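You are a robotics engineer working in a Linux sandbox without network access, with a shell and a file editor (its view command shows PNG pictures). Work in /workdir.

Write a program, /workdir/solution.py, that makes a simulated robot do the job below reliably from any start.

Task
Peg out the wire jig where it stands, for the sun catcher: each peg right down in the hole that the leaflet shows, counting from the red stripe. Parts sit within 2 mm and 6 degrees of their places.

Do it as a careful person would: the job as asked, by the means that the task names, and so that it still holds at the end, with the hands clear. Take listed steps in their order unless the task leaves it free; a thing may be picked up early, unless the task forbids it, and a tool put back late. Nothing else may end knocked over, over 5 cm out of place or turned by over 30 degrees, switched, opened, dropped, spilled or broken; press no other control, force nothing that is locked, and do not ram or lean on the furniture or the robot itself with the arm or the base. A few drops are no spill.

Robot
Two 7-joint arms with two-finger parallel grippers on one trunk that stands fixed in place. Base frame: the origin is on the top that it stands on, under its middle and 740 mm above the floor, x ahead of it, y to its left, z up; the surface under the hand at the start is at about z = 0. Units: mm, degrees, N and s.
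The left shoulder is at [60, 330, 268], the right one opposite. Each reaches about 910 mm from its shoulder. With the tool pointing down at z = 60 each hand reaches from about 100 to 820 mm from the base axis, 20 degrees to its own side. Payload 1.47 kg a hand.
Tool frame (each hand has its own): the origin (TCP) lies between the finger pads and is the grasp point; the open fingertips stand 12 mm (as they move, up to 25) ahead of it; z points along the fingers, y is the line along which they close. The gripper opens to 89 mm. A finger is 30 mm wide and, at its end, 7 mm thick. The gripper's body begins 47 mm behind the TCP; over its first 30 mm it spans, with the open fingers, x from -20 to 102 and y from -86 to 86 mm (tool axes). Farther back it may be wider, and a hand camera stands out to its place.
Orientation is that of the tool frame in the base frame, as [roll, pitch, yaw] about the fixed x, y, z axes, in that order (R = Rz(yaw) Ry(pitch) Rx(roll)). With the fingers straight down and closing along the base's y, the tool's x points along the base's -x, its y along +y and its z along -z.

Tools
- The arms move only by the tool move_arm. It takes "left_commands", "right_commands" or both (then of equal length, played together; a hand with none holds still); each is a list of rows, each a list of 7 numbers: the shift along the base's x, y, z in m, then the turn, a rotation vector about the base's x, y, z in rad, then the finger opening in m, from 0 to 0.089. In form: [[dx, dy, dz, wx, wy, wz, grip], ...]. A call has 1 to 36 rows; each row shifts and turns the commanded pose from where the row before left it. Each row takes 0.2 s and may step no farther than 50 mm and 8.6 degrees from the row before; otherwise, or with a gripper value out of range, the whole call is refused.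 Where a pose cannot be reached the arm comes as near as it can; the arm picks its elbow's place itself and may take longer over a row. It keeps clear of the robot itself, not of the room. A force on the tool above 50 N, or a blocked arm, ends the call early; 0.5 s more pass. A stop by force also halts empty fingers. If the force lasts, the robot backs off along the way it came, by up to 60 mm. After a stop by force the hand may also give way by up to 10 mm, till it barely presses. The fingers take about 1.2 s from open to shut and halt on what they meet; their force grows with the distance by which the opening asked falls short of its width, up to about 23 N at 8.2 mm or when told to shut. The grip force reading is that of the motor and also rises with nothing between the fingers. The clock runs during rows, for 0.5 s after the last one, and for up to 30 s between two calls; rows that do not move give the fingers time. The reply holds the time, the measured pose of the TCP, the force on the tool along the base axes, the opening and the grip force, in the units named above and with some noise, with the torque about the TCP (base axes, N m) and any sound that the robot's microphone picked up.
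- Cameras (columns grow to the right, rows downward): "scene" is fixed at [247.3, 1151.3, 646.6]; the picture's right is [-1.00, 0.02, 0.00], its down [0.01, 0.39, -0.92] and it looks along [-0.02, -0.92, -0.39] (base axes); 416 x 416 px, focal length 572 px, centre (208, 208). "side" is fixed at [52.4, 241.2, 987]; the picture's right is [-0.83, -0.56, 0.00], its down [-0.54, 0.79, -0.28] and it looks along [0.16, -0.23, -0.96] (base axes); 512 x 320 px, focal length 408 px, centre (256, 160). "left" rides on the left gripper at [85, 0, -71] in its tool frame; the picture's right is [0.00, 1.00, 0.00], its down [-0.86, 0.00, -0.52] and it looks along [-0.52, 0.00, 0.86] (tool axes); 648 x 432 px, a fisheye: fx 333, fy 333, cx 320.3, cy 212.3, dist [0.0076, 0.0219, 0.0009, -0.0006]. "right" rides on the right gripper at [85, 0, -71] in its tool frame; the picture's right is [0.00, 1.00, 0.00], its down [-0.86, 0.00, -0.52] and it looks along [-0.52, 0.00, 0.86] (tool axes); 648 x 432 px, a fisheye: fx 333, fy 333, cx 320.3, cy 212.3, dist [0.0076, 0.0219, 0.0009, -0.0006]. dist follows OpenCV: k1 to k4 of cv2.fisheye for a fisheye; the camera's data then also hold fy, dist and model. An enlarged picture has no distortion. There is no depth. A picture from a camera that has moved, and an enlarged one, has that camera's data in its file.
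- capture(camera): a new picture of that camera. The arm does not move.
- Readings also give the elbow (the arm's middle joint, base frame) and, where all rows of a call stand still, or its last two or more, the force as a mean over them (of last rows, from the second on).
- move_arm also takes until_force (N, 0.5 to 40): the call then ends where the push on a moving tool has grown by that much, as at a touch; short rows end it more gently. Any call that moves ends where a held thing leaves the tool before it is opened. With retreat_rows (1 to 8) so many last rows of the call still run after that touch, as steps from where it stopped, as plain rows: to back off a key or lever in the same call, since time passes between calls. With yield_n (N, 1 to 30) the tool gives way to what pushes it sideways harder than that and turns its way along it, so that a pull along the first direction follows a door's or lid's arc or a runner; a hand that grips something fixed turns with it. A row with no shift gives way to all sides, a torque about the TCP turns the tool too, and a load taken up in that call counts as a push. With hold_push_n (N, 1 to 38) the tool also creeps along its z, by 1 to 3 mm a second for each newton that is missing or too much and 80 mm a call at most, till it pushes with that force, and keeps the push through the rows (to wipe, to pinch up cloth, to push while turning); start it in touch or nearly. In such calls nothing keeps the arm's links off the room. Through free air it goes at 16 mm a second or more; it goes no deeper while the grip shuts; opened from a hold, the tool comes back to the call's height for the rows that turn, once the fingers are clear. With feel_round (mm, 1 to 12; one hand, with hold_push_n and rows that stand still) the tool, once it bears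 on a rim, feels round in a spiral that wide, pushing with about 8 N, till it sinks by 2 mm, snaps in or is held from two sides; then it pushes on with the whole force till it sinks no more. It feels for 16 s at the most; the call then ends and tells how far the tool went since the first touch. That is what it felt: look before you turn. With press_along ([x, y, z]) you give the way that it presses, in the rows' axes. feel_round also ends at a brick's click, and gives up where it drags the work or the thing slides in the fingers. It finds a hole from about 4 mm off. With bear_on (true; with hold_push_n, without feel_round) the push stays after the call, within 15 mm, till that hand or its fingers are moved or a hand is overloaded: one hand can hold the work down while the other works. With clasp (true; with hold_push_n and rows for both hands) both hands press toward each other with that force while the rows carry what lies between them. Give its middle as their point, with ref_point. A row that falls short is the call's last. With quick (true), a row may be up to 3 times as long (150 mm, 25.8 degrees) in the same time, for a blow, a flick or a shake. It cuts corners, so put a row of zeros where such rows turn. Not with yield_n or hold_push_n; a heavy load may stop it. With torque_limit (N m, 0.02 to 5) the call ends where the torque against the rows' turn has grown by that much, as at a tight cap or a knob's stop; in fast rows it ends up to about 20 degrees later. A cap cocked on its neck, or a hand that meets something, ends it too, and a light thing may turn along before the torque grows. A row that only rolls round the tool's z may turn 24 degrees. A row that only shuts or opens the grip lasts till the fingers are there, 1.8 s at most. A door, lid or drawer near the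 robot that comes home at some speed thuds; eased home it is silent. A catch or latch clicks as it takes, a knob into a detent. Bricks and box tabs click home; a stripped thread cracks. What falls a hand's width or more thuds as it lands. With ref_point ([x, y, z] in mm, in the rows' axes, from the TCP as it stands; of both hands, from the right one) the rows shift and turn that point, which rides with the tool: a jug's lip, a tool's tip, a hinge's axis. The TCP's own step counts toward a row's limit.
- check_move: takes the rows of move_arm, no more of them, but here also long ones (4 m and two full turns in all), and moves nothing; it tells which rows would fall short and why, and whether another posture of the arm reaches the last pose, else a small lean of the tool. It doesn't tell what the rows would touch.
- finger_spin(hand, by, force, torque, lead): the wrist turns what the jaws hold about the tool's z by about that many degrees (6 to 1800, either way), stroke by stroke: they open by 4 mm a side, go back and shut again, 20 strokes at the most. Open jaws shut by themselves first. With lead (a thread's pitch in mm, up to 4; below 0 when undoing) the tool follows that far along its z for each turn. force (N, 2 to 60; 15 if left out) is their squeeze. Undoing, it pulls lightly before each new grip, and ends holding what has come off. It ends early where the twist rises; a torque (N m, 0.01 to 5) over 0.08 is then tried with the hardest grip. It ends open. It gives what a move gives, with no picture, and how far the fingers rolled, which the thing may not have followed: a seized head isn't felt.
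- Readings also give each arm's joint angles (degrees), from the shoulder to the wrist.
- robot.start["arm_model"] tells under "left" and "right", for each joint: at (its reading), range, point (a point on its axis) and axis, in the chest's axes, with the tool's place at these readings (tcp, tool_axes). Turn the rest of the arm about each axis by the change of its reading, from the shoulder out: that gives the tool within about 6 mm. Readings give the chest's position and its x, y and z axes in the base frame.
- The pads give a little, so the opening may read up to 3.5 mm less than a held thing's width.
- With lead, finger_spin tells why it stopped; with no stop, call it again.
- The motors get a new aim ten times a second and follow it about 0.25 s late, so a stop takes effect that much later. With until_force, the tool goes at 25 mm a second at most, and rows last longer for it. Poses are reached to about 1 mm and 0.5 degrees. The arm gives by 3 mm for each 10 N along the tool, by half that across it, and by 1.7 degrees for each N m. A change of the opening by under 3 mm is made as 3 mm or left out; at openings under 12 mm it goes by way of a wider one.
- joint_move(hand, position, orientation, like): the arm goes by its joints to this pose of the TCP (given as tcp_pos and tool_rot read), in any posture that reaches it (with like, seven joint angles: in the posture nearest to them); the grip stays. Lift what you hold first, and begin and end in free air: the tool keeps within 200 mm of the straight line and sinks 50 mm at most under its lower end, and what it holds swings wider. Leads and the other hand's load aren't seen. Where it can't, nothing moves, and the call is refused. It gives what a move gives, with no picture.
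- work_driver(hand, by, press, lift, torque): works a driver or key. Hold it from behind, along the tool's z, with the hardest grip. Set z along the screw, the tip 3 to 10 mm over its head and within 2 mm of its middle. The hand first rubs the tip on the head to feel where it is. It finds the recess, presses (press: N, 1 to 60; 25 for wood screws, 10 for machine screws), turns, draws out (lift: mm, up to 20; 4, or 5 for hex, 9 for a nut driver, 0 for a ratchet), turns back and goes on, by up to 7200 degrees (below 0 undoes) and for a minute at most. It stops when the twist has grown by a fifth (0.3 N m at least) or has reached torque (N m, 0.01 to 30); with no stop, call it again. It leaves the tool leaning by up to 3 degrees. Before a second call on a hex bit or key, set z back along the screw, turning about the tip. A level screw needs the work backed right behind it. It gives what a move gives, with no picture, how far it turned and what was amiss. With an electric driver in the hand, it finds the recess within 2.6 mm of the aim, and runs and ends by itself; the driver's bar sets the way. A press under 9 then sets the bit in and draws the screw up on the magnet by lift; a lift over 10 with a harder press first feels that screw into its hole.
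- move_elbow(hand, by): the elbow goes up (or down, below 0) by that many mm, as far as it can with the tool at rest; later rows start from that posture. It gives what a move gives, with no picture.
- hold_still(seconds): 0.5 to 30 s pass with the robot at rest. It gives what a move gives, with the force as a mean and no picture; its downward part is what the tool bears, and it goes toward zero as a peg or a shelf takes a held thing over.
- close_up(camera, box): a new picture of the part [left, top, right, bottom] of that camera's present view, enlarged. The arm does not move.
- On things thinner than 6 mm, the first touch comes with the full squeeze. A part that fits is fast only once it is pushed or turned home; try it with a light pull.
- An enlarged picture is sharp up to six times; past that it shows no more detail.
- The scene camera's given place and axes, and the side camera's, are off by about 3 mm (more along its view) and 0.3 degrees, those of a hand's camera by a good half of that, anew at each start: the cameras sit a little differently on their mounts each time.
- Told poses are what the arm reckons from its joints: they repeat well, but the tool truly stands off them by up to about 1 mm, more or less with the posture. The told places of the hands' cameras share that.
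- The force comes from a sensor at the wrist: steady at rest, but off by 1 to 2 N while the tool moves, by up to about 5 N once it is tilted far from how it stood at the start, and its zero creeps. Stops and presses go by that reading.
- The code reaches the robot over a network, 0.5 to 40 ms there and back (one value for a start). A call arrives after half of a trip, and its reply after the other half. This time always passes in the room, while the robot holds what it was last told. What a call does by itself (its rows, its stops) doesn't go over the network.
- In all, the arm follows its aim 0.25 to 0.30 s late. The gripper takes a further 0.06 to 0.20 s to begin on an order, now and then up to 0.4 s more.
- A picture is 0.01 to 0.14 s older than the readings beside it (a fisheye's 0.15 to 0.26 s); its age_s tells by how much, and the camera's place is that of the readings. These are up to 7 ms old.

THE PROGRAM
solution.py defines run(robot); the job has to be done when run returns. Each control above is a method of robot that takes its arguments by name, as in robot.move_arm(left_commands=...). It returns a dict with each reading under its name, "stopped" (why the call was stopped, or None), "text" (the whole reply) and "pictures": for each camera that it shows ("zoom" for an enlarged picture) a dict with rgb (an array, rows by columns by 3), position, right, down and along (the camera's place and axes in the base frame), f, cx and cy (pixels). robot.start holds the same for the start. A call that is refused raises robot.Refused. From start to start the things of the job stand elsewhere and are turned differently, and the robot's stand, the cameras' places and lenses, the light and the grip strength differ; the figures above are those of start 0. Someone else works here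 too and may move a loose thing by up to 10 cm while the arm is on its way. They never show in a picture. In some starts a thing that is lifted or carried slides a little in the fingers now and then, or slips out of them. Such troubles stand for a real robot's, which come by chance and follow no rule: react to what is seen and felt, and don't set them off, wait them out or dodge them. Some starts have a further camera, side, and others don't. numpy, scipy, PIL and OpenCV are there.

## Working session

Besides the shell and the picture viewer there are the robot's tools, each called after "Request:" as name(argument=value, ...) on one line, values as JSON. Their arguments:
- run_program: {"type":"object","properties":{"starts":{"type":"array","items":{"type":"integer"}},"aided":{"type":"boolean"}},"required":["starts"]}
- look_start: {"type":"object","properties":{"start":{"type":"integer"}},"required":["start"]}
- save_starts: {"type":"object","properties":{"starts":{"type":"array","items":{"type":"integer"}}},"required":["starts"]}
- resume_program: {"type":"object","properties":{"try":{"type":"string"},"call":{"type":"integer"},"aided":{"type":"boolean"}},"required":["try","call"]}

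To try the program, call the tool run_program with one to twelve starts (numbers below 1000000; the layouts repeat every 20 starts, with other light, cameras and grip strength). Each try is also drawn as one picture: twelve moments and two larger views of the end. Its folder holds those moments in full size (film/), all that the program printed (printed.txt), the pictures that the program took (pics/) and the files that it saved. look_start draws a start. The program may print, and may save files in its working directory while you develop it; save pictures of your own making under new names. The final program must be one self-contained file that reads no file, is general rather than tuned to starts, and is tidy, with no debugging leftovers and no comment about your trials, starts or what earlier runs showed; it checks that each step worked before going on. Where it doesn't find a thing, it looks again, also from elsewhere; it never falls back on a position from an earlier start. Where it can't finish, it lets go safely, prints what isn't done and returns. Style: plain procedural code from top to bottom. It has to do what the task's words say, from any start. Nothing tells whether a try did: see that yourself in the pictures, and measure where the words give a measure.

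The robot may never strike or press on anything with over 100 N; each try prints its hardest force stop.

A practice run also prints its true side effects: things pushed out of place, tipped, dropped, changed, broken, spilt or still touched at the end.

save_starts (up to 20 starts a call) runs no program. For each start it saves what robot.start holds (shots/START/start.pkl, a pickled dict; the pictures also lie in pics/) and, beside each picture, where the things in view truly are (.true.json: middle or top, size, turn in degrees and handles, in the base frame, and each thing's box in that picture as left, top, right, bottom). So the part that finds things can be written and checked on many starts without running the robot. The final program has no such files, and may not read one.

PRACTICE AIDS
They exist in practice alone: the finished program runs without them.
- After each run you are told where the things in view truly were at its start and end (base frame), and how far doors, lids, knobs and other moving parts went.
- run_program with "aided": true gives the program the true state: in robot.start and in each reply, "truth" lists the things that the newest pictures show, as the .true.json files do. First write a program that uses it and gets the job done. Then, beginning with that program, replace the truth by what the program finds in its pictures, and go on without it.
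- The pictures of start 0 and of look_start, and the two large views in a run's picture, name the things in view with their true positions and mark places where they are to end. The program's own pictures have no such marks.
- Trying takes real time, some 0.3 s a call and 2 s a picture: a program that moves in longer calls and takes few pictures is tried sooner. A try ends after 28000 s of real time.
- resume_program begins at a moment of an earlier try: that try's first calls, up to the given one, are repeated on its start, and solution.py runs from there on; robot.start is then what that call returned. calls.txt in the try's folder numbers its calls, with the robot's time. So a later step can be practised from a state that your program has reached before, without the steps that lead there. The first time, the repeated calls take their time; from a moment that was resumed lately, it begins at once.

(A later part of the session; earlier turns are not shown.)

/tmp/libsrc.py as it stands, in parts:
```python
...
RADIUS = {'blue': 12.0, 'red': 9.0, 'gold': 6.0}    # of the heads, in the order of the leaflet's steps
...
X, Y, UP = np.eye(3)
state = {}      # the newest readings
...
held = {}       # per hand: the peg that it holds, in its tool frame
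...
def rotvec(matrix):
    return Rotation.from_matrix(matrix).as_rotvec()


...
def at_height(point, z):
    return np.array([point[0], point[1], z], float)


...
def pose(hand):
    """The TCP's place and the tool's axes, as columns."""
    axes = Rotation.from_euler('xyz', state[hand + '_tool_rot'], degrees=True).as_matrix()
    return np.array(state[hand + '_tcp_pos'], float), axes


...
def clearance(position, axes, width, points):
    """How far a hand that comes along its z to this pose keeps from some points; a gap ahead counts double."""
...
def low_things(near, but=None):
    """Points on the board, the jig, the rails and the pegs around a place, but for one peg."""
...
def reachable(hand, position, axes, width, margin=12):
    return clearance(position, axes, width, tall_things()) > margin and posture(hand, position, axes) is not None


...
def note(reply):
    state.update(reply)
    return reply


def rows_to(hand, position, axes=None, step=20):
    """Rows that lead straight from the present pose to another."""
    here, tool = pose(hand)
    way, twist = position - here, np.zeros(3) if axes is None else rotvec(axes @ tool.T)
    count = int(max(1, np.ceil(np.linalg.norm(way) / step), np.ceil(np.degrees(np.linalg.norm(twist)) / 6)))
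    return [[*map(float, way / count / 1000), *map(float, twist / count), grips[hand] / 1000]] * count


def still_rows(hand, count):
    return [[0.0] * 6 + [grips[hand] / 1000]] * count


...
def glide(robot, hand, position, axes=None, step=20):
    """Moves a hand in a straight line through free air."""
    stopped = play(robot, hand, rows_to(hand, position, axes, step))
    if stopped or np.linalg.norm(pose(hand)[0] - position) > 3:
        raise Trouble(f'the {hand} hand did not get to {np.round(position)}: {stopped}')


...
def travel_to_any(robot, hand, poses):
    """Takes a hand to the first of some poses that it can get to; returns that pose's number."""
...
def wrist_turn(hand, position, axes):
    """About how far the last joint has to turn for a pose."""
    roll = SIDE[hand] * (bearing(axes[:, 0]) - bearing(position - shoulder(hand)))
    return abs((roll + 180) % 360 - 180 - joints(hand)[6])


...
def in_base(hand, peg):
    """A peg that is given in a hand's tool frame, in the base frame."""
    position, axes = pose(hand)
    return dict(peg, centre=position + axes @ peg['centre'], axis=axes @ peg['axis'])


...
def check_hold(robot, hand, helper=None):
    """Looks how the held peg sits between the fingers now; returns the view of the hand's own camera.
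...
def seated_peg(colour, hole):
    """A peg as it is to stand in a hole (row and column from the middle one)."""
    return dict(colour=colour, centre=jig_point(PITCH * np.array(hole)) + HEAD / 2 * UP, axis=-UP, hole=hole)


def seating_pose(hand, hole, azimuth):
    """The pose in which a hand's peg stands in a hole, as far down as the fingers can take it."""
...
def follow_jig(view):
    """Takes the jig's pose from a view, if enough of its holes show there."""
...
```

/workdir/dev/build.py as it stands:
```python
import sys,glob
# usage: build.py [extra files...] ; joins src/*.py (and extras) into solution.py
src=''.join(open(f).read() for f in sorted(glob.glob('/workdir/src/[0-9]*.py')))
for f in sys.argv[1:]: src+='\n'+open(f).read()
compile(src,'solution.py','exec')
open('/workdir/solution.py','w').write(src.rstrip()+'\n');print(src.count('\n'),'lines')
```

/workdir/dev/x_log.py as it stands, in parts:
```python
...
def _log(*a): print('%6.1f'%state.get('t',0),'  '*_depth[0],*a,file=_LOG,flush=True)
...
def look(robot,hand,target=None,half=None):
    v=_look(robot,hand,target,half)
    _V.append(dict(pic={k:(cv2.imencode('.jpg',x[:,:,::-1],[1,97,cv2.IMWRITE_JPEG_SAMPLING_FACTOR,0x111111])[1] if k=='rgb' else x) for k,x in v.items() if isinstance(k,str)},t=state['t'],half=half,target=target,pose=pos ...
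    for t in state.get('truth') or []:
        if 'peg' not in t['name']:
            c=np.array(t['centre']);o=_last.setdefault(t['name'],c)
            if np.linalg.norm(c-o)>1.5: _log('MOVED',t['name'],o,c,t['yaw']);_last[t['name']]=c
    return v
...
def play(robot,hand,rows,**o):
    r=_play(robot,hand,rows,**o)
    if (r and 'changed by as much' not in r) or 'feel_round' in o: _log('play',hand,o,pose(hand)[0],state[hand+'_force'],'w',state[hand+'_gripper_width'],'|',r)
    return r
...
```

```bash
cd /workdir && cat runs/011_start4/log.txt | cut -c1-230
```

```text
  10.6   -> locate_jig [329.8 -14.5   0.2  27. ]
  25.1   -> survey ({'foot': array([497.7, -85.8,   0. ]), 'yaw': np.float64(3.0)}, ['b[399. 132.  35.]', 'b[ 309. -161.   38.]', 'r[ 428. -232.   33.]', 'r[308. 100.  33.]', 'g[ 354. -160.   38.]', 'g[363.  94.  33.]', 'g[ 264. -
  35.8   -> read_leaflet 8
  48.9   -> calibrate ('right', array([-0.6,  1.6,  0.3, -0. , -0.1, -0.1]), array([330.8, -14.6,   0.2,  27. ]))
  72.8   -> calibrate ('left', array([ 0.3, -1.6,  4.1,  0.1, -0. , -0. ]), array([330.1, -15.6,  -0.2,  27. ]))
  72.8  fill_hole  blue (-1, 0)
  79.5     -> inspect blue c[397.8 129.2  36.3] a[   0    0 -100] f0.63 true d[ 0.2  0.8 -0.3] tilt 0
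  88.4         short by 0.2 F [0.0, 0.0, -0.2] False
  93.6       -> check_hold #16 left c[-0.1  0.  19.8] pitch -0.0 fit 0.96 w 24.1 free 0.0 true d[-0.2 -1.1  0.2] tilt 0
  93.6     -> pick ('left', 'az-0/z[   0    0 -100]')
  93.6    insert  left (-1, 0)
  95.9       -> check_hold #17 left c[-0.4  0.  20.7] pitch 0.2 fit 0.95 w 24.1 free 0.0 true d[ 0.1 -0.4 -0.3] tilt 0
  95.9       -> follow_jig (True, array([329.7, -15.6,  -0.2,  26.7]))
 101.7         short by 2.7 F [-0.8, 0.9, 3.4] False
 106.9  fill_hole  blue (1, 0)
 114.8     -> inspect blue c[ 307.3 -160.2   36.4] a[   0    0 -100] f0.65 true d[ 0.7  0.2 -0.4] tilt 0
 124.1         short by 0.3 F [-0.2, 0.1, -0.3] False
 129.1       -> check_hold #22 left c[ 0.4 -0.  19.8] pitch 0.0 fit 0.79 w 24.1 free 0.0 true d[-0.7 -0.1  0.5] tilt 0
 129.1     -> pick ('left', 'az-135/z[   0    0 -100]')
 129.1    insert  left (1, 0)
 131.8       -> check_hold #23 left c[ 0.2  0.  20.1] pitch -0.0 fit 0.87 w 24.1 free 0.0 true d[-0.3  0.5  0.4] tilt 0
 131.8       -> follow_jig (True, array([330.2, -15.4,  -0.2,  27.3]))
 137.8         short by 3.1 F [-0.3, 0.4, 0.3] True
 142.4  fill_hole  red (0, -2)
 150.6     -> inspect red c[307.3  98.5  33.8] a[   0    0 -100] f0.91 true d[-0.3  0.5  0.2] tilt 0
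 161.0         short by 0.4 F [0.2, -0.1, -0.1] False
 166.2       -> check_hold #28 left c[-0.4 -0.  20.2] pitch 0.0 fit 0.83 w 17.8 free 0.0 true d[-0.1 -0.4 -0.5] tilt 0
 166.2     -> pick ('left', 'az-30/z[   0    0 -100]')
 166.2    insert  left (0, -2)
 169.0       -> check_hold #29 left c[ 0.2 -0.  18.3] pitch -79.7 fit 0.69 w 17.8 free 0.0 true d[ 4.9 -0.4  6. ] tilt 0
 169.0    meet  left
 184.4       -> check_hold #31 left c[ 0.4 -0.  19.6] pitch -1.4 fit 0.76 w 17.8 free 0.0 true d[-0.5 -0.2  0.7] tilt 0
 191.7    insert  left (0, -2)
 193.9       -> check_hold #32 left c[ 0.3  0.  19.8] pitch -1.4 fit 0.53 w 17.8 free 0.0 true d[ 0.7  0.6 -0.1] tilt 2
 193.9       -> follow_jig (True, array([330.4, -15.7,  -0.3,  26.8]))
 198.3         short by 13.4 F [-0.2, -0.1, -0.4] True
 212.3      play left {'hold_push_n': 10, 'feel_round': 5, 'press_along': [0, 0, -1]} [332.4 -45.4  57.7] [-5.5, 2.2, 8.7] w 17.8 | None
 215.6      !! insert the left hand did not get to [332. -46.  82.]: None
 215.6    !! fill_hole the left hand did not get to [332. -46.  82.]: None
 215.6  free_hands 
 221.7    MOVED wire jig [330. -15.  19.] [333.  -6.  19.] -91.0
 225.1     -> follow_jig (False, array([330.4, -15.7,  -0.3,  26.8]))
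 230.8     -> locate_jig [332.8  -7.5  -1.   27. ]
 236.4     -> follow_jig (True, array([332.7,  -6.9,  -1. ,  26.8]))
 236.4     -> follow_jig (True, array([332.9,  -6.7,  -1. ,  26.9]))
 236.4   -> review 3
 252.6   -> survey ({'foot': array([495.7, -94.3,   0. ]), 'yaw': np.float64(3.0)}, ['r[ 426. -233.   34.]', 'g[ 352. -161.   38.]', 'g[269. 100.  33.]', 'g[363.  95.  35.]', 'g[ 262. -161.   37.]'])
 252.6  fill_hole  red (0, 2)
 260.9     -> inspect red c[ 425.7 -232.7   34.1] a[   0    0 -100] f1.00 true d[ 0.3  0.7 -0.1] tilt 0
 269.9         short by -0.7 F [0.2, 0.0, -0.3] False
 275.1       -> check_hold #45 left c[ 0.1  0.  19.4] pitch -0.2 fit 0.74 w 17.8 free 0.0 true d[ 0.1 -0.7  0.1] tilt 0
 275.1     -> pick ('left', 'az15/z[  -1    0 -100]')
 275.1    insert  left (0, 2)
 279.2       -> check_hold #46 left c[ 0.5  0.  18.3] pitch -0.0 fit 0.53 w 17.8 free 0.0 true d[ 0.3 -0.4  0.3] tilt 1
 279.2       -> follow_jig (True, array([332.8,  -7.2,  -1. ,  26.9]))
 283.5         short by 14.9 F [-0.1, 0.4, -0.2] True
 286.6      play left {'hold_push_n': 10, 'feel_round': 5, 'press_along': [0, 0, -1]} [333.   31.1  57. ] [0.6, 0.2, 0.2] w 17.8 | stopped in row 4 (left hand): it sank and bears again, or is held from two sides; the commanded pos
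 291.4  fill_hole  gold (-3, 0)
 299.1     -> inspect gold c[362.5  94.5  34.1] a[   0    0 -100] f0.90 true d[-0.5  0.5 -0.1] tilt 0
 309.4         short by -0.7 F [0.3, -0.1, -0.4] False
 314.4       -> check_hold #51 left c[ 0.2 -0.  19.5] pitch -0.1 fit 0.46 w 11.9 free 0.0 true d[ 0.6 -0.6 -0.1] tilt 0
 314.4     -> pick ('left', 'az90/z[  -1    0 -100]')
 314.4    insert  left (-3, 0)
 317.4       -> check_hold #52 left c[-0.  -0.  19.8] pitch -0.2 fit 0.38 w 11.9 free 0.0 true d[-0.1 -0.8 -0.7] tilt 0
 317.4       -> follow_jig (False, array([332.8,  -7.2,  -1. ,  26.9]))
 318.5       -> follow_jig (True, array([332.7,  -7.1,  -1. ,  26.8]))
 324.3         short by 2.6 F [0.0, 0.2, 0.4] True
 329.1  fill_hole  gold (-2, -2)
 338.7     -> inspect gold c[ 262.5 -160.7   36.4] a[   0    0 -100] f0.72 true d[ 0.5  0.7 -0.4] tilt 0
 347.5         short by -0.5 F [0.2, 0.0, -0.4] False
 352.3       -> check_hold #58 left c[ 0.   0.  19.4] pitch -0.1 fit 0.53 w 11.9 free 0.0 true d[0.6 0.5 0.1] tilt 0
 352.3     -> pick ('left', 'az75/z[   0    0 -100]')
 352.3    insert  left (-2, -2)
 355.3       -> check_hold #59 left c[-0.7  0.  19.6] pitch -0.2 fit 0.48 w 11.9 free 0.0 true d[ 0.5 -0.4 -0.2] tilt 0
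 355.3       -> follow_jig (False, array([332.7,  -7.1,  -1. ,  26.8]))
 356.4       -> follow_jig (True, array([332.7,  -7.2,  -1. ,  26.9]))
 362.0         short by 2.9 F [0.1, 0.8, 0.1] True
 366.9  fill_hole  gold (-2, 2)
 374.8     -> inspect gold c[270.6 100.5  34.1] a[   0    0 -100] f0.92 true d[-0.6  0.5 -0.1] tilt 0
 384.7         short by -0.1 F [0.3, 0.0, -0.1] False
 389.9       -> check_hold #65 left c[ 0.9  0.  19.9] pitch -0.1 fit 0.50 w 11.9 free 0.0 true d[-0.  -0.5 -0.7] tilt 0
 389.9     -> pick ('left', 'az90/z[   0    0 -100]')
 389.9    insert  left (-2, 2)
 394.1       -> check_hold #66 left c[ 0.8 -0.  19.9] pitch -0.1 fit 0.46 w 11.9 free 0.0 true d[-0.4 -0.4 -0. ] tilt 0
 394.1       -> follow_jig (False, array([332.7,  -7.2,  -1. ,  26.9]))
 395.2       -> follow_jig (True, array([332.9,  -7.1,  -1. ,  26.6]))
 401.1         short by 3.2 F [0.1, 0.4, 0.3] True
 406.2  fill_hole  gold (3, 0)
 416.1     -> inspect gold c[ 352.2 -160.6   36.8] a[   0    0 -100] f0.73 true d[ 0.8  0.6 -0.8] tilt 0
 425.7         short by 0.2 F [0.0, -0.1, -0.3] False
 430.9       -> check_hold #72 left c[-0.   0.  20.9] pitch -0.0 fit 0.50 w 11.9 free 0.0 true d[-0.3  0.6  0. ] tilt 0
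 430.9     -> pick ('left', 'az-120/z[   0    0 -100]')
 430.9    insert  left (3, 0)
 434.3       -> check_hold #73 left c[-0.   0.  20.6] pitch -0.0 fit 0.42 w 11.9 free 0.0 true d[-0.3  0.1  0.4] tilt 0
 434.3       -> follow_jig (False, array([332.9,  -7.1,  -1. ,  26.6]))
 435.4       -> follow_jig (True, array([332.8,  -6.9,  -1. ,  26.9]))
 441.0         short by 3.6 F [-1.3, 1.5, 4.6] False
 453.6     -> follow_jig (True, array([333. ,  -6.9,  -1. ,  27. ]))
 453.6     -> follow_jig (True, array([332.9,  -6.9,  -0.9,  26.8]))
 453.6   -> review 8
 453.6  free_hands 
 459.3  cpu 13
```

```bash
cd /workdir && grep -v "follow_jig (True\|-> pick" runs/011_start0/log.txt | cut -c1-200 | awk 'NR<42 || NR>112'
```

```text
  11.2   -> locate_jig [279.5 -13.9   0.1  27. ]
  25.6   -> survey ({'foot': array([440.2,  33.8,   0. ]), 'yaw': np.float64(-3.0)}, ['b[ 259. -161.   39.]', 'b[362. 160.  33.]', 'r[ 396. -187.   10.]', 'r[257.  83.  20.]', 'g[203. 183.  31.]', 'g[
  36.1   -> read_leaflet 8
  48.2   -> calibrate ('right', array([-2.7, -0.1,  1.6,  0. , -0.2, -0. ]), array([280. , -15. ,   0.2,  27. ]))
  73.0   -> calibrate ('left', array([-0.8, -2. ,  0.1,  0.1, -0. ,  0.1]), array([279.9, -15.3,   0.1,  27. ]))
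  73.0  fill_hole  blue (-1, 0)
  80.9     -> inspect blue c[363.  157.8  34.2] a[   0    0 -100] f0.85 true d[-0.   0.2 -0.2] tilt 1
  90.2         short by 0.1 F [-0.2, 0.3, -0.5] False
  95.3       -> check_hold #16 left c[-0.6  0.  20. ] pitch -0.1 fit 0.74 w 23.9 free 0.0 true d[-0.7 -0.2  0.4] tilt 1
  95.3    insert  left (-1, 0)
  99.3       -> check_hold #17 left c[-0.5  0.  20.7] pitch -0.1 fit 0.94 w 23.6 free 0.0 true d[-0.4 -0.4  0.2] tilt 0
 104.7         short by 13.3 F [0.6, 0.5, -0.4] True
 118.3      play left {'hold_push_n': 10, 'feel_round': 5, 'press_along': [0, 0, -1]} [264.9  -6.9  57.3] [-6.5, 4.9, 8.0] w 23.6 | None
 121.8      !! insert the left hand did not get to [265.  -7.  81.]: None
 121.8    !! fill_hole the left hand did not get to [265.  -7.  81.]: None
 121.8  free_hands 
 127.3    MOVED wire jig [280. -15.  19.] [282.  -7.  19.] -93.0
 130.6     -> follow_jig (False, array([279.7, -15.5,   0.1,  26.6]))
 134.9     -> locate_jig [281.8  -7.5  -3.2  27. ]
 140.5   -> review 1
 156.8   -> survey ({'foot': array([438.3,  32.4,   0. ]), 'yaw': np.float64(-3.0)}, ['b[ 257. -161.   41.]', 'r[ 394. -188.   11.]', 'r[258.  85.  22.]', 'g[298.  86.  36.]', 'g[204. 182.  31.]', 'g[
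 156.8  fill_hole  blue (1, 0)
 163.9     -> inspect blue c[ 257.4 -160.4   36.3] a[   0    0 -100] f0.59 true d[ 0.6  0.4 -0.3] tilt 0
 172.9         short by -1.3 F [0.1, -0.1, -0.4] False
 177.9       -> check_hold #30 left c[ 0.1  0.  20.2] pitch 0.1 fit 0.98 w 23.9 free 0.0 true d[-0.2  0.2  0.1] tilt 0
 177.9    insert  left (1, 0)
 180.3       -> check_hold #31 left c[ 0.1  0.  20.1] pitch 0.1 fit 0.85 w 23.9 free 0.0 true d[-0.2 -0.3 -0.1] tilt 0
 184.9         short by 13.1 F [-0.2, 0.6, 0.1] True
 187.4      play left {'hold_push_n': 10, 'feel_round': 5, 'press_along': [0, 0, -1]} [300.9  -8.3  57.7] [-0.5, 0.5, 0.6] w 23.9 | stopped in row 4 (left hand): it sank and bears again, or is held fr
 192.3  fill_hole  red (0, -2)
 200.0     -> inspect red c[258.8  82.8  20.3] a[  1 100   0] f0.92 true d[ 0.2  0.2 -0.3] tilt 90
 208.7         short by 11.7 F [-0.7, 0.3, 0.6] True
 208.7      !! pick the fingers met something beside the red peg
 208.7    !! fill_hole the fingers met something beside the red peg
 208.7  free_hands 
 218.8   -> review 2
 238.2   -> survey ({'foot': array([438.4,  32.2,   0. ]), 'yaw': np.float64(-3.0)}, ['r[ 395. -188.   10.]', 'r[258.  84.  22.]', 'g[298.  86.  37.]', 'g[ 327. -119.   36.]', 'g[204. 182.  31.]', 'g[
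 238.2  fill_hole  red (0, -2)
 250.1     -> inspect red c[258.8  82.7  19.7] a[  1 100   0] f0.92 true d[0.1 0.3 0.3] tilt 90
 258.9         short by 12.1 F [-0.6, -0.1, 0.5] True
 258.9      !! pick the fingers met something beside the red peg
 708.9      !! pick the fingers met something beside the red peg
 708.9    !! fill_hole the fingers met something beside the red peg
 708.9  free_hands 
 718.7   -> review 2
 738.2   -> survey ({'foot': array([438.4,  32.4,   0. ]), 'yaw': np.float64(-3.0)}, ['r[ 394. -188.   10.]', 'r[259.  84.  22.]', 'g[ 327. -119.   36.]', 'g[204. 182.  31.]', 'g[298.  86.  36.]', 'g[
 738.2  fill_hole  red (0, 2)
 749.4     -> inspect red c[258.9  82.6  19.4] a[  2 100   0] f0.94 true d[-0.   0.4  0.6] tilt 90
 758.3         short by 12.5 F [-0.7, -0.6, 0.1] True
 758.3      !! pick the fingers met something beside the red peg
 758.3    !! fill_hole the fingers met something beside the red peg
 758.3  free_hands 
 768.4   -> review 2
 788.5   -> survey ({'foot': array([440.2,  24.2,   0. ]), 'yaw': np.float64(-3.0)}, ['r[258.  84.  21.]', 'r[ 394. -187.   11.]', 'g[ 327. -119.   36.]', 'g[203. 180.  32.]', 'g[ 209. -115.   36.]', 
 788.5  fill_hole  gold (-3, 0)
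 800.9     -> inspect gold c[ 210.8 -115.2   34.2] a[   0    0 -100] f1.00 true d[ 0.2  0.2 -0.2] tilt 0
 810.1         short by 0.3 F [-0.4, -1.1, -0.4] False
 815.4       -> check_hold #144 left c[ 0.3  0.  19.4] pitch -0.3 fit 0.64 w 11.8 free 0.0 true d[-0.1  0.2  0.2] tilt 1
 815.4    insert  left (-3, 0)
 819.2       -> check_hold #145 left c[ 0.3  0.  20. ] pitch -0.3 fit 0.36 w 11.8 free 0.0 true d[ 0.3 -0.6  0.3] tilt 0
 819.2       -> follow_jig (False, array([282.3,  -7.6,  -3.2,  26.7]))
 826.0         short by 3.5 F [-0.6, -0.7, 0.4] True
 830.7  fill_hole  gold (-2, -2)
 838.6     -> inspect gold c[298.1  85.3  34.4] a[   0    0 -100] f0.99 true d[-0.1  0.7 -0.4] tilt 0
 847.9         short by -1.0 F [-0.3, -0.9, 0.2] False
 853.1       -> check_hold #151 left c[-0.5  0.  19. ] pitch 0.0 fit 0.64 w 11.8 free 0.0 true d[-1.2 -0.9  0.9] tilt 1
 853.1    insert  left (-2, -2)
 856.2       -> check_hold #152 left c[-0.5  0.  18.8] pitch 0.0 fit 0.48 w 11.8 free 0.0 true d[-1.2 -0.1  0.7] tilt 1
 863.1         short by 3.7 F [-0.2, -1.2, 0.4] True
 867.7  fill_hole  gold (-2, 2)
 875.6     -> inspect gold c[ 326.5 -118.2   33.8] a[   0    0 -100] f0.99 true d[0.5 0.2 0.2] tilt 0
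 885.3         short by -0.5 F [-0.3, -1.0, -0.2] False
 890.6       -> check_hold #157 left c[ 0.7 -0.  19.1] pitch -0.2 fit 0.49 w 12.2 free 0.0 true d[-0.9  0.2 -0.3] tilt 0
 890.6    insert  left (-2, 2)
 893.8       -> check_hold #158 left c[ 1.   0.  18.8] pitch -0.2 fit 0.39 w 12.2 free 0.0 true d[-0.5  0.8  0.6] tilt 0
 899.5         short by 3.2 F [-0.6, -1.0, 0.5] True
 904.4  fill_hole  gold (3, 0)
 913.7     -> inspect gold c[205.  180.9  33.4] a[   0    0 -100] f0.96 true d[-0.   0.1  0.6] tilt 0
 936.2         short by -0.3 F [-0.2, 0.4, -0.2] False
 941.6       -> check_hold #163 right c[-0.3 -0.  19. ] pitch -0.1 fit 0.50 w 12.2 free 0.0 true d[ 0.1 -0.3  0. ] tilt 0
 941.6    insert  right (3, 0)
 945.6       -> check_hold #164 right c[-0.5 -0.  18.8] pitch -0.0 fit 0.44 w 12.2 free 0.0 true d[ 0.2 -0.9 -0.1] tilt 0
 945.6       -> follow_jig (False, array([282.3,  -7.1,  -3.1,  27. ]))
 953.3         short by 3.0 F [-0.5, 0.0, 0.3] True
 965.7   -> review 5
 984.3   -> survey ({'foot': array([439.3,  41. ,   0. ]), 'yaw': np.float64(-3.0)}, ['r[258.  85.  22.]', 'r[ 394. -187.   12.]'])
 984.3  fill_hole  gold (-2, 2)
 999.8     -> survey ({'foot': array([438.9,  33. ,   0. ]), 'yaw': np.float64(-3.0)}, ['r[ 395. -187.   11.]', 'r[259.  84.  22.]'])
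 999.8    !! fill_hole no loose gold peg is in sight
 999.8  free_hands 
1007.7   -> review 5
1024.7   -> survey ({'foot': array([439.4,  40.9,   0. ]), 'yaw': np.float64(-3.0)}, ['r[258.  84.  21.]', 'r[ 394. -187.   11.]', 'g[247.  33.  41.]'])
1024.7  fill_hole  gold (-2, 2)
1031.9     -> inspect gold c[247.   32.9  37.8] a[   0    0 -100] f0.55 true d[0.  0.1 0.2] tilt 0
1041.2         short by -0.2 F [-0.3, 0.0, -0.2] False
1046.2       -> check_hold #186 right c[-0.6  0.  19.5] pitch 0.1 fit 0.47 w 12.2 free 0.0 true d[-0.3 -0.4  0.2] tilt 1
1046.2    insert  right (-2, 2)
1048.5       -> check_hold #187 right c[-0.6 -0.  19. ] pitch 0.1 fit 0.61 w 12.2 free 0.0 true d[-0.9  0.1  0.3] tilt 1
1048.5       -> follow_jig (False, array([282.7,  -7. ,  -3.1,  27.1]))
1054.0         short by 13.7 F [-0.8, -0.2, 0.0] True
1056.9      play right {'hold_push_n': 10, 'feel_round': 5, 'press_along': [0, 0, -1]} [247.2  31.6  56.7] [-0.5, -0.1, 0.9] w 12.2 | stopped in row 4 (right hand): it sank and bears again, or is held
1069.3   -> review 5
1090.6   -> survey ({'foot': array([438.9,  32.9,   0. ]), 'yaw': np.float64(-3.0)}, ['r[258.  85.  22.]', 'r[ 394. -187.   11.]', 'g[340. -10.  42.]'])
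1090.6  fill_hole  gold (3, 0)
1099.5     -> inspect gold c[339.6 -10.3  38.1] a[   0    0 -100] f0.55 true d[ 0.4  0.3 -0.1] tilt 0
1110.2         short by 0.2 F [-0.4, -0.1, -0.5] False
1115.2       -> check_hold #199 right c[ 0.8  0.  20.7] pitch -0.2 fit 0.45 w 11.8 free 0.0 true d[-0.3  0.2  0.6] tilt 0
1115.2    insert  right (3, 0)
1117.4        !! check_hold the gold peg is not seen between the right pads
1117.4      !! insert the gold peg is not seen between the right pads
1117.4    !! fill_hole the gold peg is not seen between the right pads
1117.4  free_hands 
1117.4    put_down  right
1125.9         short by 23.7 F [-0.1, 0.1, 0.1] True
1139.3   -> review 4
1153.9   -> survey ({'foot': array([439.5,  40.9,   0. ]), 'yaw': np.float64(-3.0)}, ['r[259.  84.  21.]', 'r[ 395. -187.   10.]', 'g[128. 122.  22.]'])
1153.9  fill_hole  gold (-2, 2)
1162.1     -> inspect gold c[128.8 121.8  22.8] a[   0    0 -100] f0.62 true d[0.2 0.2 0.2] tilt 0
1171.1         short by -0.1 F [-0.4, -0.1, -0.4] False
1176.4       -> check_hold #210 right c[-0.2  0.  19.9] pitch -0.2 fit 0.88 w 12.2 free 0.0 true d[0.5 0.5 0.3] tilt 0
1176.4    insert  right (-2, 2)
1179.2       -> check_hold #211 right c[-0.3  0.  19.7] pitch -0.2 fit 0.64 w 12.2 free 0.0 true d[-0.1 -0.1  0.4] tilt 0
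1179.2       -> follow_jig (False, array([282.8,  -7. ,  -3. ,  27. ]))
1182.2      !! insert the right hand did not get to [247.  33.  78.]: None
1182.2    !! fill_hole the right hand did not get to [247.  33.  78.]: None
1182.2  free_hands 
1183.6    !! free_hands the right hand did not get to [247.  35. 110.]: None
1183.6  free_hands 
1184.3    put_down  right
1194.1         short by 15.4 F [-0.3, -0.3, 0.1] True
1206.2  cpu 35
```

```bash
cd /workdir && grep -v "follow_jig (True\|-> pick" runs/011_start3/log.txt | cut -c1-200; head -c 1500 runs/011_start3/calls.txt
```

```text
  11.0   -> locate_jig [330.  -63.5   0.2  27. ]
  27.4   -> survey ({'foot': array([ 472.5, -140.5,    0. ]), 'yaw': np.float64(4.5)}, ['b[ 309. -210.   39.]', 'b[495. 153.  12.]', 'r[306.  81.  38.]', 'r[ 425. -234.   34.]', 'g[ 354. -209.   39.]'
  39.7   -> read_leaflet 8
  53.2   -> calibrate ('right', array([-1.9, -0.6, -0.5,  0. , -0. , -0.1]), array([329.7, -65.2,   0.2,  27. ]))
  78.4   -> calibrate ('left', array([-1.3, -0.7, -0.6,  0. , -0.1, -0.1]), array([329.7, -66.2,   0. ,  27. ]))
  78.4  fill_hole  blue (-1, 0)
  79.9        !! travel the left hand has no free way to [495. 153. 110.]
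  98.0     -> inspect blue c[497.6 150.7  11.3] a[  0   0 100] f0.65 true d[-0.6  1.3 -0.3] tilt 180
  98.0        !! travel the left hand has no free way to [498. 151. 110.]
 119.9         short by 0.4 F [-0.2, 0.3, 0.3] False
 125.3       -> check_hold #16 left c[ 0.   0.  26.7] pitch -179.9 fit 0.56 w 23.7 free 12.8 true d[ 0.9 -0.   1.2] tilt 180
 125.3    hand_over  left
 125.3      meet  left
 146.4         -> check_hold #18 left c[ 0.2  0.  27.1] pitch -179.9 fit 0.73 w 23.7 free 13.2 true d[-0.3  0.1 -0.6] tilt 90
 150.7         short by -0.7 F [1.6, 0.5, -1.2] False
 165.5    insert  right (-1, 0)
 171.6       -> check_hold #19 right c[ 0.3 -0.  23.9] pitch -0.1 fit 0.82 w 23.7 free 0.0 true d[-0.8 -0.6  1. ] tilt 0
 176.1         short by 14.2 F [-0.5, -0.1, 0.3] True
 179.0      play right {'hold_push_n': 10, 'feel_round': 5, 'press_along': [0, 0, -1]} [310.2 -65.4  62.1] [-0.8, -0.5, 1.5] w 23.7 | stopped in row 4 (right hand): it sank and bears again, or is held
 184.0  fill_hole  blue (1, 0)
 191.9     -> inspect blue c[ 307.3 -210.    36.7] a[   0    0 -100] f0.65 true d[ 0.7 -0.  -0.7] tilt 0
 201.9         short by -1.1 F [-0.2, -0.3, 0.1] False
 207.1       -> check_hold #24 right c[-0.1 -0.  19.5] pitch -0.0 fit 0.80 w 23.9 free 0.0 true d[-0.4 -0.4  0.2] tilt 0
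 207.1    insert  right (1, 0)
 210.4       -> check_hold #25 right c[-0.2  0.  19.2] pitch -0.0 fit 0.92 w 23.9 free 0.0 true d[-0.7 -0.3 -0.2] tilt 0
 217.1         short by 3.0 F [-1.1, -0.9, 4.5] False
 222.5  fill_hole  red (0, -2)
 231.9     -> inspect red c[307.3  80.   35.9] a[   0    0 -100] f0.97 true d[-0.3 -0.   0.1] tilt 0
 241.1         short by -0.4 F [-0.6, 0.0, -0.1] False
 246.3       -> check_hold #30 right c[ 0.3 -0.  19.6] pitch 0.1 fit 0.51 w 17.6 free 0.0 true d[0.3 0.4 0. ] tilt 0
 246.3    insert  right (0, -2)
 250.4       -> check_hold #31 right c[ 0.2 -0.  19.6] pitch 0.1 fit 0.50 w 17.6 free 0.0 true d[ 0.1  0.5 -0.9] tilt 0
 257.0         short by 2.7 F [-0.7, -0.7, 0.5] True
 261.8  fill_hole  red (0, 2)
 271.3     -> inspect red c[ 424.  -234.6   34.3] a[   0    0 -100] f1.00 true d[ 0.  -0.4 -0.3] tilt 0
 280.8         short by 0.1 F [-0.2, -0.1, 0.4] False
 285.9       -> check_hold #36 right c[-0.4  0.  20.5] pitch -0.1 fit 0.52 w 18.1 free 0.0 true d[-0.8 -0.  -0.7] tilt 1
 285.9    insert  right (0, 2)
 290.2       -> check_hold #37 right c[ 0.   0.  18.4] pitch -82.7 fit 0.57 w 18.1 free 0.0 true d[ 5.2 -0.2  7.2] tilt 1
 290.2    meet  right
 305.6       -> check_hold #39 right c[ 0.1 -0.  19.7] pitch -179.8 fit 0.88 w 18.1 free 5.6 true d[-0.8  0.3 12.6] tilt 1
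 313.6    put_down  right
 323.3         short by 23.5 F [-0.1, 0.2, 0.2] True
 336.1     -> inspect red c[169.3  53.8  22.6] a[   0    0 -100] f0.97 true d[-0.3  0.2  0.4] tilt 1
 345.3         short by -0.0 F [-0.1, -0.1, -0.3] False
 350.5       -> check_hold #43 right c[-0.3  0.  19.5] pitch -0.0 fit 0.57 w 17.6 free 0.0 true d[ 0.6 -0.1  0.1] tilt 1
 350.5    insert  right (0, 2)
 353.5       -> check_hold #44 right c[-0.3  0.  19.5] pitch 0.1 fit 0.34 w 17.6 free 0.0 true d[ 0.3  0.6 -0.1] tilt 1
 359.5         short by 3.1 F [-0.3, -0.3, 0.3] True
 364.3  fill_hole  gold (-3, 0)
 372.3     -> inspect gold c[330.8  48.9  34.1] a[   0    0 -100] f0.90 true d[ 0.2  0.1 -0.1] tilt 0
 381.9         short by 0.4 F [-0.2, 0.0, -0.3] False
 387.2       -> check_hold #49 right c[-0.2  0.  19.6] pitch -0.2 fit 0.40 w 12.0 free 0.0 true d[-0.4  0.   0.3] tilt 0
 387.2    insert  right (-3, 0)
 389.9       -> check_hold #50 right c[-0.2  0.  19.2] pitch -0.2 fit 0.36 w 12.0 free 0.0 true d[-0.7  0.5  0.5] tilt 0
 389.9       -> follow_jig (False, array([329.9, -65.1,   0.2,  27.1]))
 395.4         short by 14.2 F [-0.2, -0.5, -0.1] True
 413.1      play right {'hold_push_n': 10, 'feel_round': 5, 'press_along': [0, 0, -1]} [265.9 -63.7  57.3] [-1.9, -6.2, 7.8] w 12.0 | None
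 418.3      MOVED wire jig [330. -65.  19.] [322. -63.  19.] -89.0
 418.3      !! insert the gold peg is not seen in its hole
 418.3    !! fill_hole the gold peg is not seen in its hole
 418.3  free_hands 
 426.4     -> follow_jig (False, array([330.1, -64.5,   0.2,  26.7]))
 433.9     -> locate_jig [321.7 -63.6   0.9  27. ]
 439.8   -> review 5
 458.8   -> survey ({'foot': array([ 475.2, -147.5,    0. ]), 'yaw': np.float64(4.5)}, ['g[ 352. -210.   39.]', 'g[255. 167.  21.]', 'g[ 262. -210.   40.]'])
 458.8  fill_hole  gold (-2, -2)
 469.0     -> inspect gold c[255.6 166.   23.2] a[   0    0 -100] f0.52 true d[ 0.4  0.  -0.2] tilt 0
 478.3         short by 0.0 F [-0.3, -0.2, 0.0] False
 483.7       -> check_hold #65 right c[-0.5  0.  20.1] pitch -0.1 fit 0.45 w 12.0 free 0.0 true d[ 0.2 -0.4 -0. ] tilt 0
 483.7    insert  right (-2, -2)
 488.3       -> check_hold #66 right c[-1.1  0.  20. ] pitch -0.1 fit 0.52 w 12.0 free 0.0 true d[0.9 0.6 0.4] tilt 0
 488.3       -> follow_jig (False, array([322.1, -63.3,   1. ,  27.1]))
 496.3         short by 3.3 F [-0.4, -0.4, 0.7] True
 501.3  fill_hole  gold (-2, 2)
 509.5     -> inspect gold c[ 352.4 -209.8   36.3] a[   0    0 -100] f0.70 true d[ 0.6 -0.2 -0.3] tilt 0
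 519.0         short by 0.0 F [-0.4, -0.2, -0.1] False
 524.1       -> check_hold #72 right c[-0.4  0.  20.3] pitch 0.3 fit 0.57 w 12.0 free 0.0 true d[ 0.3  0.2 -0.4] tilt 0
 524.1    insert  right (-2, 2)
 528.6       -> check_hold #73 right c[-0.3 -0.  20.2] pitch 0.3 fit 0.48 w 12.0 free 0.0 true d[-0.1  0.   0.3] tilt 0
 535.4         short by 3.1 F [-0.3, -0.1, 0.4] True
 540.6  fill_hole  gold (3, 0)
 549.7     -> inspect gold c[ 262.4 -209.8   36.3] a[   0    0 -100] f0.62 true d[ 0.6 -0.2 -0.3] tilt 0
 572.0         short by -0.6 F [0.0, 0.2, 0.0] False
 577.2       -> check_hold #78 left c[ 0.2  0.  19.4] pitch -0.2 fit 0.55 w 12.0 free 0.0 true d[-0.3  1.  -0.4] tilt 0
 577.2    insert  left (3, 0)
 580.4       -> check_hold #79 left c[ 0.3 -0.  19. ] pitch -0.2 fit 0.44 w 12.0 free 0.0 true d[-0.9  1.1  0.3] tilt 0
 587.1         short by 3.3 F [-0.7, 1.3, 4.4] False
 600.3   -> review 7
 616.9   -> survey ({'foot': array([ 475.6, -156.7,    0. ]), 'yaw': np.float64(4.5)}, [])
 616.9  fill_hole  gold (-2, -2)
 631.9     -> survey ({'foot': array([ 475. , -148.7,    0. ]), 'yaw': np.float64(4.5)}, ['b[303. -65.  50.]', 'g[ 284. -103.   40.]'])
 640.2     -> inspect gold c[ 284.5 -102.9   38.6] a[   0    0 -100] f0.50 true d[ 0.5  0.9 -0.6] tilt 0
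 650.9         short by 0.9 F [0.1, 0.4, 0.2] False
 656.2        !! check_hold the gold peg is not seen between the left pads
 656.2      !! pick the gold peg is not seen between the left pads
 656.2    !! fill_hole the gold peg is not seen between the left pads
 656.2  free_hands 
 656.2    put_down  left
 662.6         short by 24.2 F [0.0, 0.0, 0.5] True
 677.0   -> review 7
 692.5   -> survey ({'foot': array([ 473.3, -148.9,    0. ]), 'yaw': np.float64(4.5)}, [])
 692.5  fill_hole  gold (-2, -2)
 707.6     -> survey ({'foot': array([ 475.9, -156.8,    0. ]), 'yaw': np.float64(4.5)}, ['g[163. -67.  25.]'])
 715.9      !! inspect there is no gold peg at [163. -67.  25.]
 715.9    !! fill_hole there is no gold peg at [163. -67.  25.]
 715.9  free_hands 
 724.7   -> review 7
 744.4   -> survey ({'foot': array([ 475.1, -149.1,    0. ]), 'yaw': np.float64(4.5)}, ['g[162. -67.  26.]'])
 744.4  fill_hole  gold (-2, -2)
 752.6     -> inspect gold c[162.3 -66.5  23.3] a[   0    0 -100] f0.42 true d[ 0.7  0.5 -0.3] tilt 0
 762.2         short by -0.5 F [-0.1, 0.1, 0.1] False
 767.6       -> check_hold #116 left c[ 0.8 -0.  19.4] pitch 0.1 fit 0.55 w 12.0 free 0.0 true d[-1.2 -0.5  0.5] tilt 0
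 767.6    insert  left (-2, -2)
 770.5       -> check_hold #117 left c[ 0.6 -0.  19.8] pitch 0.1 fit 0.58 w 12.0 free 0.0 true d[-0.9  1.   0.1] tilt 0
 776.4         short by 3.3 F [-1.1, 1.6, 4.8] False
 790.0   -> review 7
 805.3   -> survey ({'foot': array([ 475.9, -156.6,    0. ]), 'yaw': np.float64(4.5)}, [])
 805.3  fill_hole  gold (-2, -2)
 820.3     -> survey ({'foot': array([ 475.3, -148.7,    0. ]), 'yaw': np.float64(4.5)}, ['g[ 284. -103.   43.]'])
 828.8     -> inspect gold c[ 284.4 -103.1   38.9] a[   0    0 -100] f0.50 true d[ 0.6  1.1 -0.9] tilt 0
 839.0         short by -0.0 F [0.2, 0.2, 0.2] False
 844.8       -> check_hold #132 left c[-1.  -0.  21.1] pitch -0.0 fit 0.51 w 12.0 free 0.0 true d[-0.5  0.2 -0. ] tilt 0
 844.8    insert  left (-2, -2)
 846.8       -> check_hold #133 left c[-1. -0. 21.] pitch -0.0 fit 0.49 w 12.0 free 0.0 true d[-0.5  0.2  0. ] tilt 0
 852.7         short by 3.0 F [-1.1, 2.7, 4.9] False
 866.4   -> review 7
 881.8   -> survey ({'foot': array([ 475.1, -149.1,    0. ]), 'yaw': np.float64(4.5)}, ['g[ 285. -104.   46.]'])
 881.8  fill_hole  gold (-2, -2)
 890.2     -> inspect gold c[ 284.7 -103.    38.8] a[   0    0 -100] f0.54 true d[ 0.3  1.  -0.8] tilt 0
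 900.0         short by 0.1 F [-0.1, 0.3, 0.0] False
 905.2       -> check_hold #144 left c[ 0.3  0.  19.5] pitch 0.1 fit 0.54 w 12.0 free 0.0 true d[ 0.4 -0.2  0.8] tilt 0
 905.2    insert  left (-2, -2)
 907.2       -> check_hold #145 left c[ 0.3  0.  19.5] pitch 0.1 fit 0.52 w 12.0 free 0.0 true d[ 0.6 -0.2  0.8] tilt 1
 907.2       -> follow_jig (False, array([322.1, -64.8,   0.8,  27.3]))
 913.0         short by 13.7 F [0.2, 0.4, 0.0] True
 926.4      play left {'hold_push_n': 10, 'feel_round': 5, 'press_along': [0, 0, -1]} [290.1 -94.6  58. ] [-7.2, 4.7, 10.8] w 12.0 | None
 929.8      !! insert the left hand did not get to [290. -95.  82.]: None
 929.8    !! fill_hole the left hand did not get to [290. -95.  82.]: None
 929.8  free_hands 
 935.5    MOVED wire jig [322. -63.  19.] [329. -57.  19.] -92.0
 939.0     -> follow_jig (False, array([321.8, -64.5,   0.8,  27. ]))
 944.9     -> locate_jig [328.6 -58.6  -1.5  27. ]
 950.8   -> review 6
 967.6   -> survey ({'foot': array([ 474.6, -150.7,    0. ]), 'yaw': np.float64(4.5)}, ['g[290. -95.  44.]', 'g[292. -20.  45.]'])
 967.6  fill_hole  gold (-2, -2)
 975.0     -> inspect gold c[289.9 -94.8  38.6] a[   0    0 -100] f0.59 true d[ 0.1  0.8 -0.6] tilt 0
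 985.2         short by -0.0 F [-0.1, 0.2, 0.4] False
 990.5       -> check_hold #159 left c[ 0.1  0.  20.1] pitch 0.0 fit 0.50 w 12.0 free 0.0 true d[ 1.2 -0.3  1. ] tilt 0
 990.5    insert  left (-2, -2)
 992.6       -> check_hold #160 left c[ 0.1  0.  19.8] pitch 0.0 fit 0.48 w 12.0 free 0.0 true d[ 1.1 -0.8  1. ] tilt 0
 992.6       -> follow_jig (False, array([328.9, -57.9,  -1.5,  27. ]))
 999.8         short by 3.9 F [-0.1, 0.2, 0.9] True
1004.8  fill_hole  gold (-2, 2)
1012.7     -> inspect gold c[292.2 -19.4  38.4] a[   0    0 -100] f0.59 true d[-0.2  1.4 -0.4] tilt 0
1022.2         short by 0.1 F [-0.1, 0.0, 0.5] False
1027.4       -> check_hold #166 left c[-0.3 -0.  19.7] pitch -0.1 fit 0.57 w 11.6 free 0.0 true d[-0.5 -1.  -0. ] tilt 1
1027.4    insert  left (-2, 2)
1029.5       -> check_hold #167 left c[-0.4  0.  19.9] pitch -0.1 fit 0.55 w 11.6 free 0.0 true d[-0.1 -0.6 -0.1] tilt 1
1029.5       -> follow_jig (False, array([328.5, -57.9,  -1.6,  26.9]))
1036.5         short by 3.3 F [0.0, 0.3, 0.9] True
1049.3   -> review 8
1049.3  free_hands 
1056.9  cpu 29
1 1.2 s move_arm
2 2.2 s move_arm
3 3.8 s joint_move
4 5.3 s joint_move
5 6.5 s joint_move
6 7.7 s move_arm
7 8.9 s joint_move
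8 9.9 s joint_move
9 11.0 s hold_still
10 11.0 s capture
11 12.3 s move_arm
12 13.6 s joint_move
13 14.6 s hold_still
14 14.6 s capture
15 16.7 s joint_move
16 17.8 s hold_still
17 17.8 s capture
18 20.7 s joint_move
19 21.7 s hold_still
20 21.8 s capture
21 26.4 s joint_move
22 27.4 s hold_still
23 27.4 s capture
24 29.0 s joint_move
25 30.3 s joint_move
26 31.3 s hold_still
27 31.4 s close_up
28 38.7 s joint_move
29 39.7 s hold_still
30 39.7 s close_up
31 41.8 s joint_move
32 42.9 s joint_move
33 43.9 s hold_still
34 44.0 s close_up
35 47.9 s joint_move
36 49.0 s hold_still
37 49.0 s close_up
38 52.1 s joint_move
39 53.2 s hold_still
40 53.2 s close_up
41 56.3 s joint_move
42 59.4 s joint_move
43 60.7 s joint_move
44 62.0 s joint_move
45 63.3 s joint_move
46 64.6 s joint_move
47 65.8 s joint_move
48 66.8 s joint_move
49 67.9 s joint_move
50 69.0 s joint_move
51 70.0 s hold_still
52 70.0 s close_up
53 73.2 s joint_move
54 74.2 s hold_still
55 74.2 s close_up
56 77.4 s joint_move
57 78.4 s hold_still
58 78.4 s close_up
59 79.9 s move_arm
60 80.7 s joint_move
61 81.8 s joint_move
62 82.9 s joint_move
63 84.3 s joint_move
64 85.3 s hold_still
65 85.3 s close_up
66 86.6 s joint_move
67 87.8 s joint_move
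68 93.8 s joint_move
69 95.7 s joint_move
70 97.0 s joint_move
71 98.0 s hold_still
72 98.0 s close_up
73 100.3 s joint_move
74 101.4 s joint_move
75 108
```

```bash
cd /workdir && cat > dev/x_ins.py <<'E'
def insert(robot, hand, hole):
    colour = held[hand]['colour']
    low, options = low_things(seated_peg(colour, hole)['centre']), []
    for azimuth in range(0, 360, 15):
        position, axes = seating_pose(hand, hole, azimuth)
        gap = clearance(position, axes, 2 * RADIUS[colour] + 8, low)
        if gap > 1.5 and all(reachable(hand, place, axes, 40) for place in (position, position + 50 * UP)):
            options.append((60 / min(gap, 10) + wrist_turn(hand, position, axes) / 60, azimuth, position, axes))
    options.sort(key=lambda option: option[0])
    azimuth = options[travel_to_any(robot, hand, [(option[2] + 50 * UP, option[3]) for option in options])][1]
    view = check_hold(robot, hand)
    follow_jig(view) or follow_jig(look(robot, hand))
    position, axes = seating_pose(hand, hole, azimuth)
    glide(robot, hand, position + 16 * UP, axes, 8)
    _log('az',azimuth,'off',pose(hand)[0]-position)
    for k in range(3):
        glide(robot, hand, position + 16 * UP, axes, 8);_log('off',pose(hand)[0]-position,np.degrees(rotvec(pose(hand)[1]@axes.T)))
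    look(robot,hand,in_base(hand,held[hand])['centre'],42)
    for d in [(0,0)]+[(r*np.cos(a),r*np.sin(a)) for r in (0.8,1.5,2.3,3.2) for a in np.radians([0,90,180,270])]:
        p=position+[*d,0]
        glide(robot,hand,p+15*UP,axes,4);o0=pose(hand)[0]-position
        f0=np.array(note(robot.hold_still(seconds=0.5))[hand+'_force'])
        play(robot,hand,rows_to(hand,pose(hand)[0]-8*UP,step=1),until_force=3)
        o1=pose(hand)[0]-position;s=''
        if state['stopped']:
            play(robot,hand,still_rows(hand,5),hold_push_n=4,bear_on=True)
            note(robot.hold_still(seconds=0.5));s='pressed %s F %s M %s'%(pose(hand)[0]-position,np.array(state[hand+'_force'])-f0,np.array(state[hand+'_moment'])*1000)
        _log('try',np.array(d),o0,'->',o1,s)
        play(robot,hand,rows_to(hand,at_height(pose(hand)[0],position[2]+15),step=3))
    look(robot,hand);check_hold(robot,hand)
    raise robot.Refused('end of experiment')
E
python dev/build.py dev/x_log.py dev/x_ins.py
```

```text
1449 lines
```

Request:
run_program(starts=[4,9], aided=true)

```text
start 4: the program ran to its end; ended at 248 s after 204 calls; force stops 0; side effects: none; picture: runs/012_start4/film.png
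truly, at the start (base frame, mm): large blue peg middle [398.0, 130.0, 30.0], turned -90.0 degrees; large blue peg middle [308.0, -160.0, 30.0], turned -90.0 degrees; medium red peg middle [307.0, 99.0, 28.0], turned 147.0 degrees; medium red peg middle [426.0, -232.0, 28.0], turned -49.0 degrees; small gold peg middle [270.0, 101.0, 28.0], turned 81.0 degrees; small gold peg middle [362.0, 95.0, 28.0], turned -28.0 degrees; small gold peg middle [263.0, -160.0, 30.0], turned -90.0 degrees; small gold peg middle [353.0, -160.0, 30.0], turned -90.0 degrees; jig leaflet middle [594.0, -81.0, 133.0], turned -87.0 degrees; wire jig middle [330.0, -15.0, 19.0], turned -90.0 degrees; green project board middle [330.0, -15.0, 13.0], turned -90.0 degrees
truly, at the end (base frame, mm): large blue peg middle [171.0, -54.0, 17.0], turned 136.0 degrees; large blue peg middle [308.0, -160.0, 30.0], turned -90.0 degrees; medium red peg middle [307.0, 99.0, 28.0], turned 147.0 degrees; medium red peg middle [426.0, -232.0, 28.0], turned -49.0 degrees; small gold peg middle [270.0, 101.0, 28.0], turned 81.0 degrees; small gold peg middle [362.0, 95.0, 28.0], turned -28.0 degrees; small gold peg middle [263.0, -160.0, 30.0], turned -90.0 degrees; small gold peg middle [353.0, -160.0, 30.0], turned -90.0 degrees; beeswax cake middle [585.0, 510.0, 7.0], turned 90.0 degrees; brass wire reel middle [695.0, -395.0, 15.0], turned 90.0 degrees; steel bench block middle [580.0, -560.0, 10.0], turned 98.0 degrees; silver wire reel middle [680.0, -480.0, 15.0], turned 90.0 degrees; jig leaflet middle [594.0, -81.0, 133.0], turned -87.0 degrees; copper wire reel middle [690.0, -565.0, 15.0], turned 90.0 degrees
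Stopping: end of experiment.
Not done: the blue peg for row 3 from the stripe, hole 4 from the left.
Not done: the blue peg for row 5 from the stripe, hole 4 from the left.
Not done: the red peg for row 4 from the stripe, hole 6 from the left.
Not done: the red peg for row 4 from the stripe, hole 2 from the left.
Not done: the gold peg for row 1 from the stripe, hole 4 from the left.
Not done: the gold peg for row 2 from the stripe, hole 6 from the left.
Not done: the gold peg for row 2 from the stripe, hole 2 from the left.
Not done: the gold peg for row 7 from the stripe, hole 4 from the left.

start 9: the program ran to its end; ended at 255 s after 200 calls; force stops 0; side effects: none; picture: runs/012_start9/film.png
truly, at the start (base frame, mm): large blue peg middle [428.0, 150.0, 28.0], turned 137.0 degrees; large blue peg middle [309.0, -76.0, 28.0], turned -70.0 degrees; medium red peg middle [307.0, 180.0, 30.0], turned -90.0 degrees; medium red peg middle [418.0, -68.0, 28.0], turned -23.0 degrees; small gold peg middle [220.0, 179.0, 17.0], turned 18.0 degrees; small gold peg middle [352.0, 180.0, 30.0], turned -90.0 degrees; small gold peg middle [260.0, -130.0, 30.0], turned 75.0 degrees; small gold peg middle [348.0, -133.0, 28.0], turned -75.0 degrees; jig leaflet middle [588.0, -32.0, 133.0], turned -82.0 degrees; wire jig middle [330.0, 35.0, 19.0], turned -90.0 degrees; green project board middle [330.0, 35.0, 13.0], turned -90.0 degrees; teal project board middle [580.0, 240.0, 692.0], turned -90.0 degrees
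truly, at the end (base frame, mm): large blue peg middle [171.0, -85.0, 17.0], turned -177.0 degrees; large blue peg middle [309.0, -76.0, 28.0], turned -70.0 degrees; medium red peg middle [307.0, 180.0, 30.0], turned -90.0 degrees; medium red peg middle [418.0, -68.0, 28.0], turned -23.0 degrees; small gold peg middle [220.0, 179.0, 17.0], turned 18.0 degrees; small gold peg middle [352.0, 180.0, 30.0], turned -90.0 degrees; small gold peg middle [260.0, -130.0, 30.0], turned 75.0 degrees; small gold peg middle [348.0, -133.0, 28.0], turned -75.0 degrees; steel bench block middle [580.0, -510.0, 10.0], turned 98.0 degrees; silver wire reel middle [680.0, -430.0, 15.0], turned 90.0 degrees; brass wire reel middle [695.0, -345.0, 15.0], turned 90.0 degrees; copper wire reel middle [690.0, -515.0, 15.0], turned 90.0 degrees; orange thread cone middle [690.0, 413.0, 38.0], turned 90.0 degrees; blue thread cone middle [707.0, 355.0, 38.0], turned 90.0 degrees; jig leaflet middle [588.0, -32.0, 133.0], turned -82.0 degrees
Stopping: end of experiment.
Not done: the blue peg for row 3 from the stripe, hole 4 from the left.
Not done: the blue peg for row 5 from the stripe, hole 4 from the left.
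Not done: the red peg for row 4 from the stripe, hole 6 from the left.
Not done: the red peg for row 4 from the stripe, hole 2 from the left.
Not done: the gold peg for row 1 from the stripe, hole 4 from the left.
Not done: the gold peg for row 2 from the stripe, hole 6 from the left.
Not done: the gold peg for row 2 from the stripe, hole 2 from the left.
Not done: the gold peg for row 7 from the stripe, hole 4 from the left.
```

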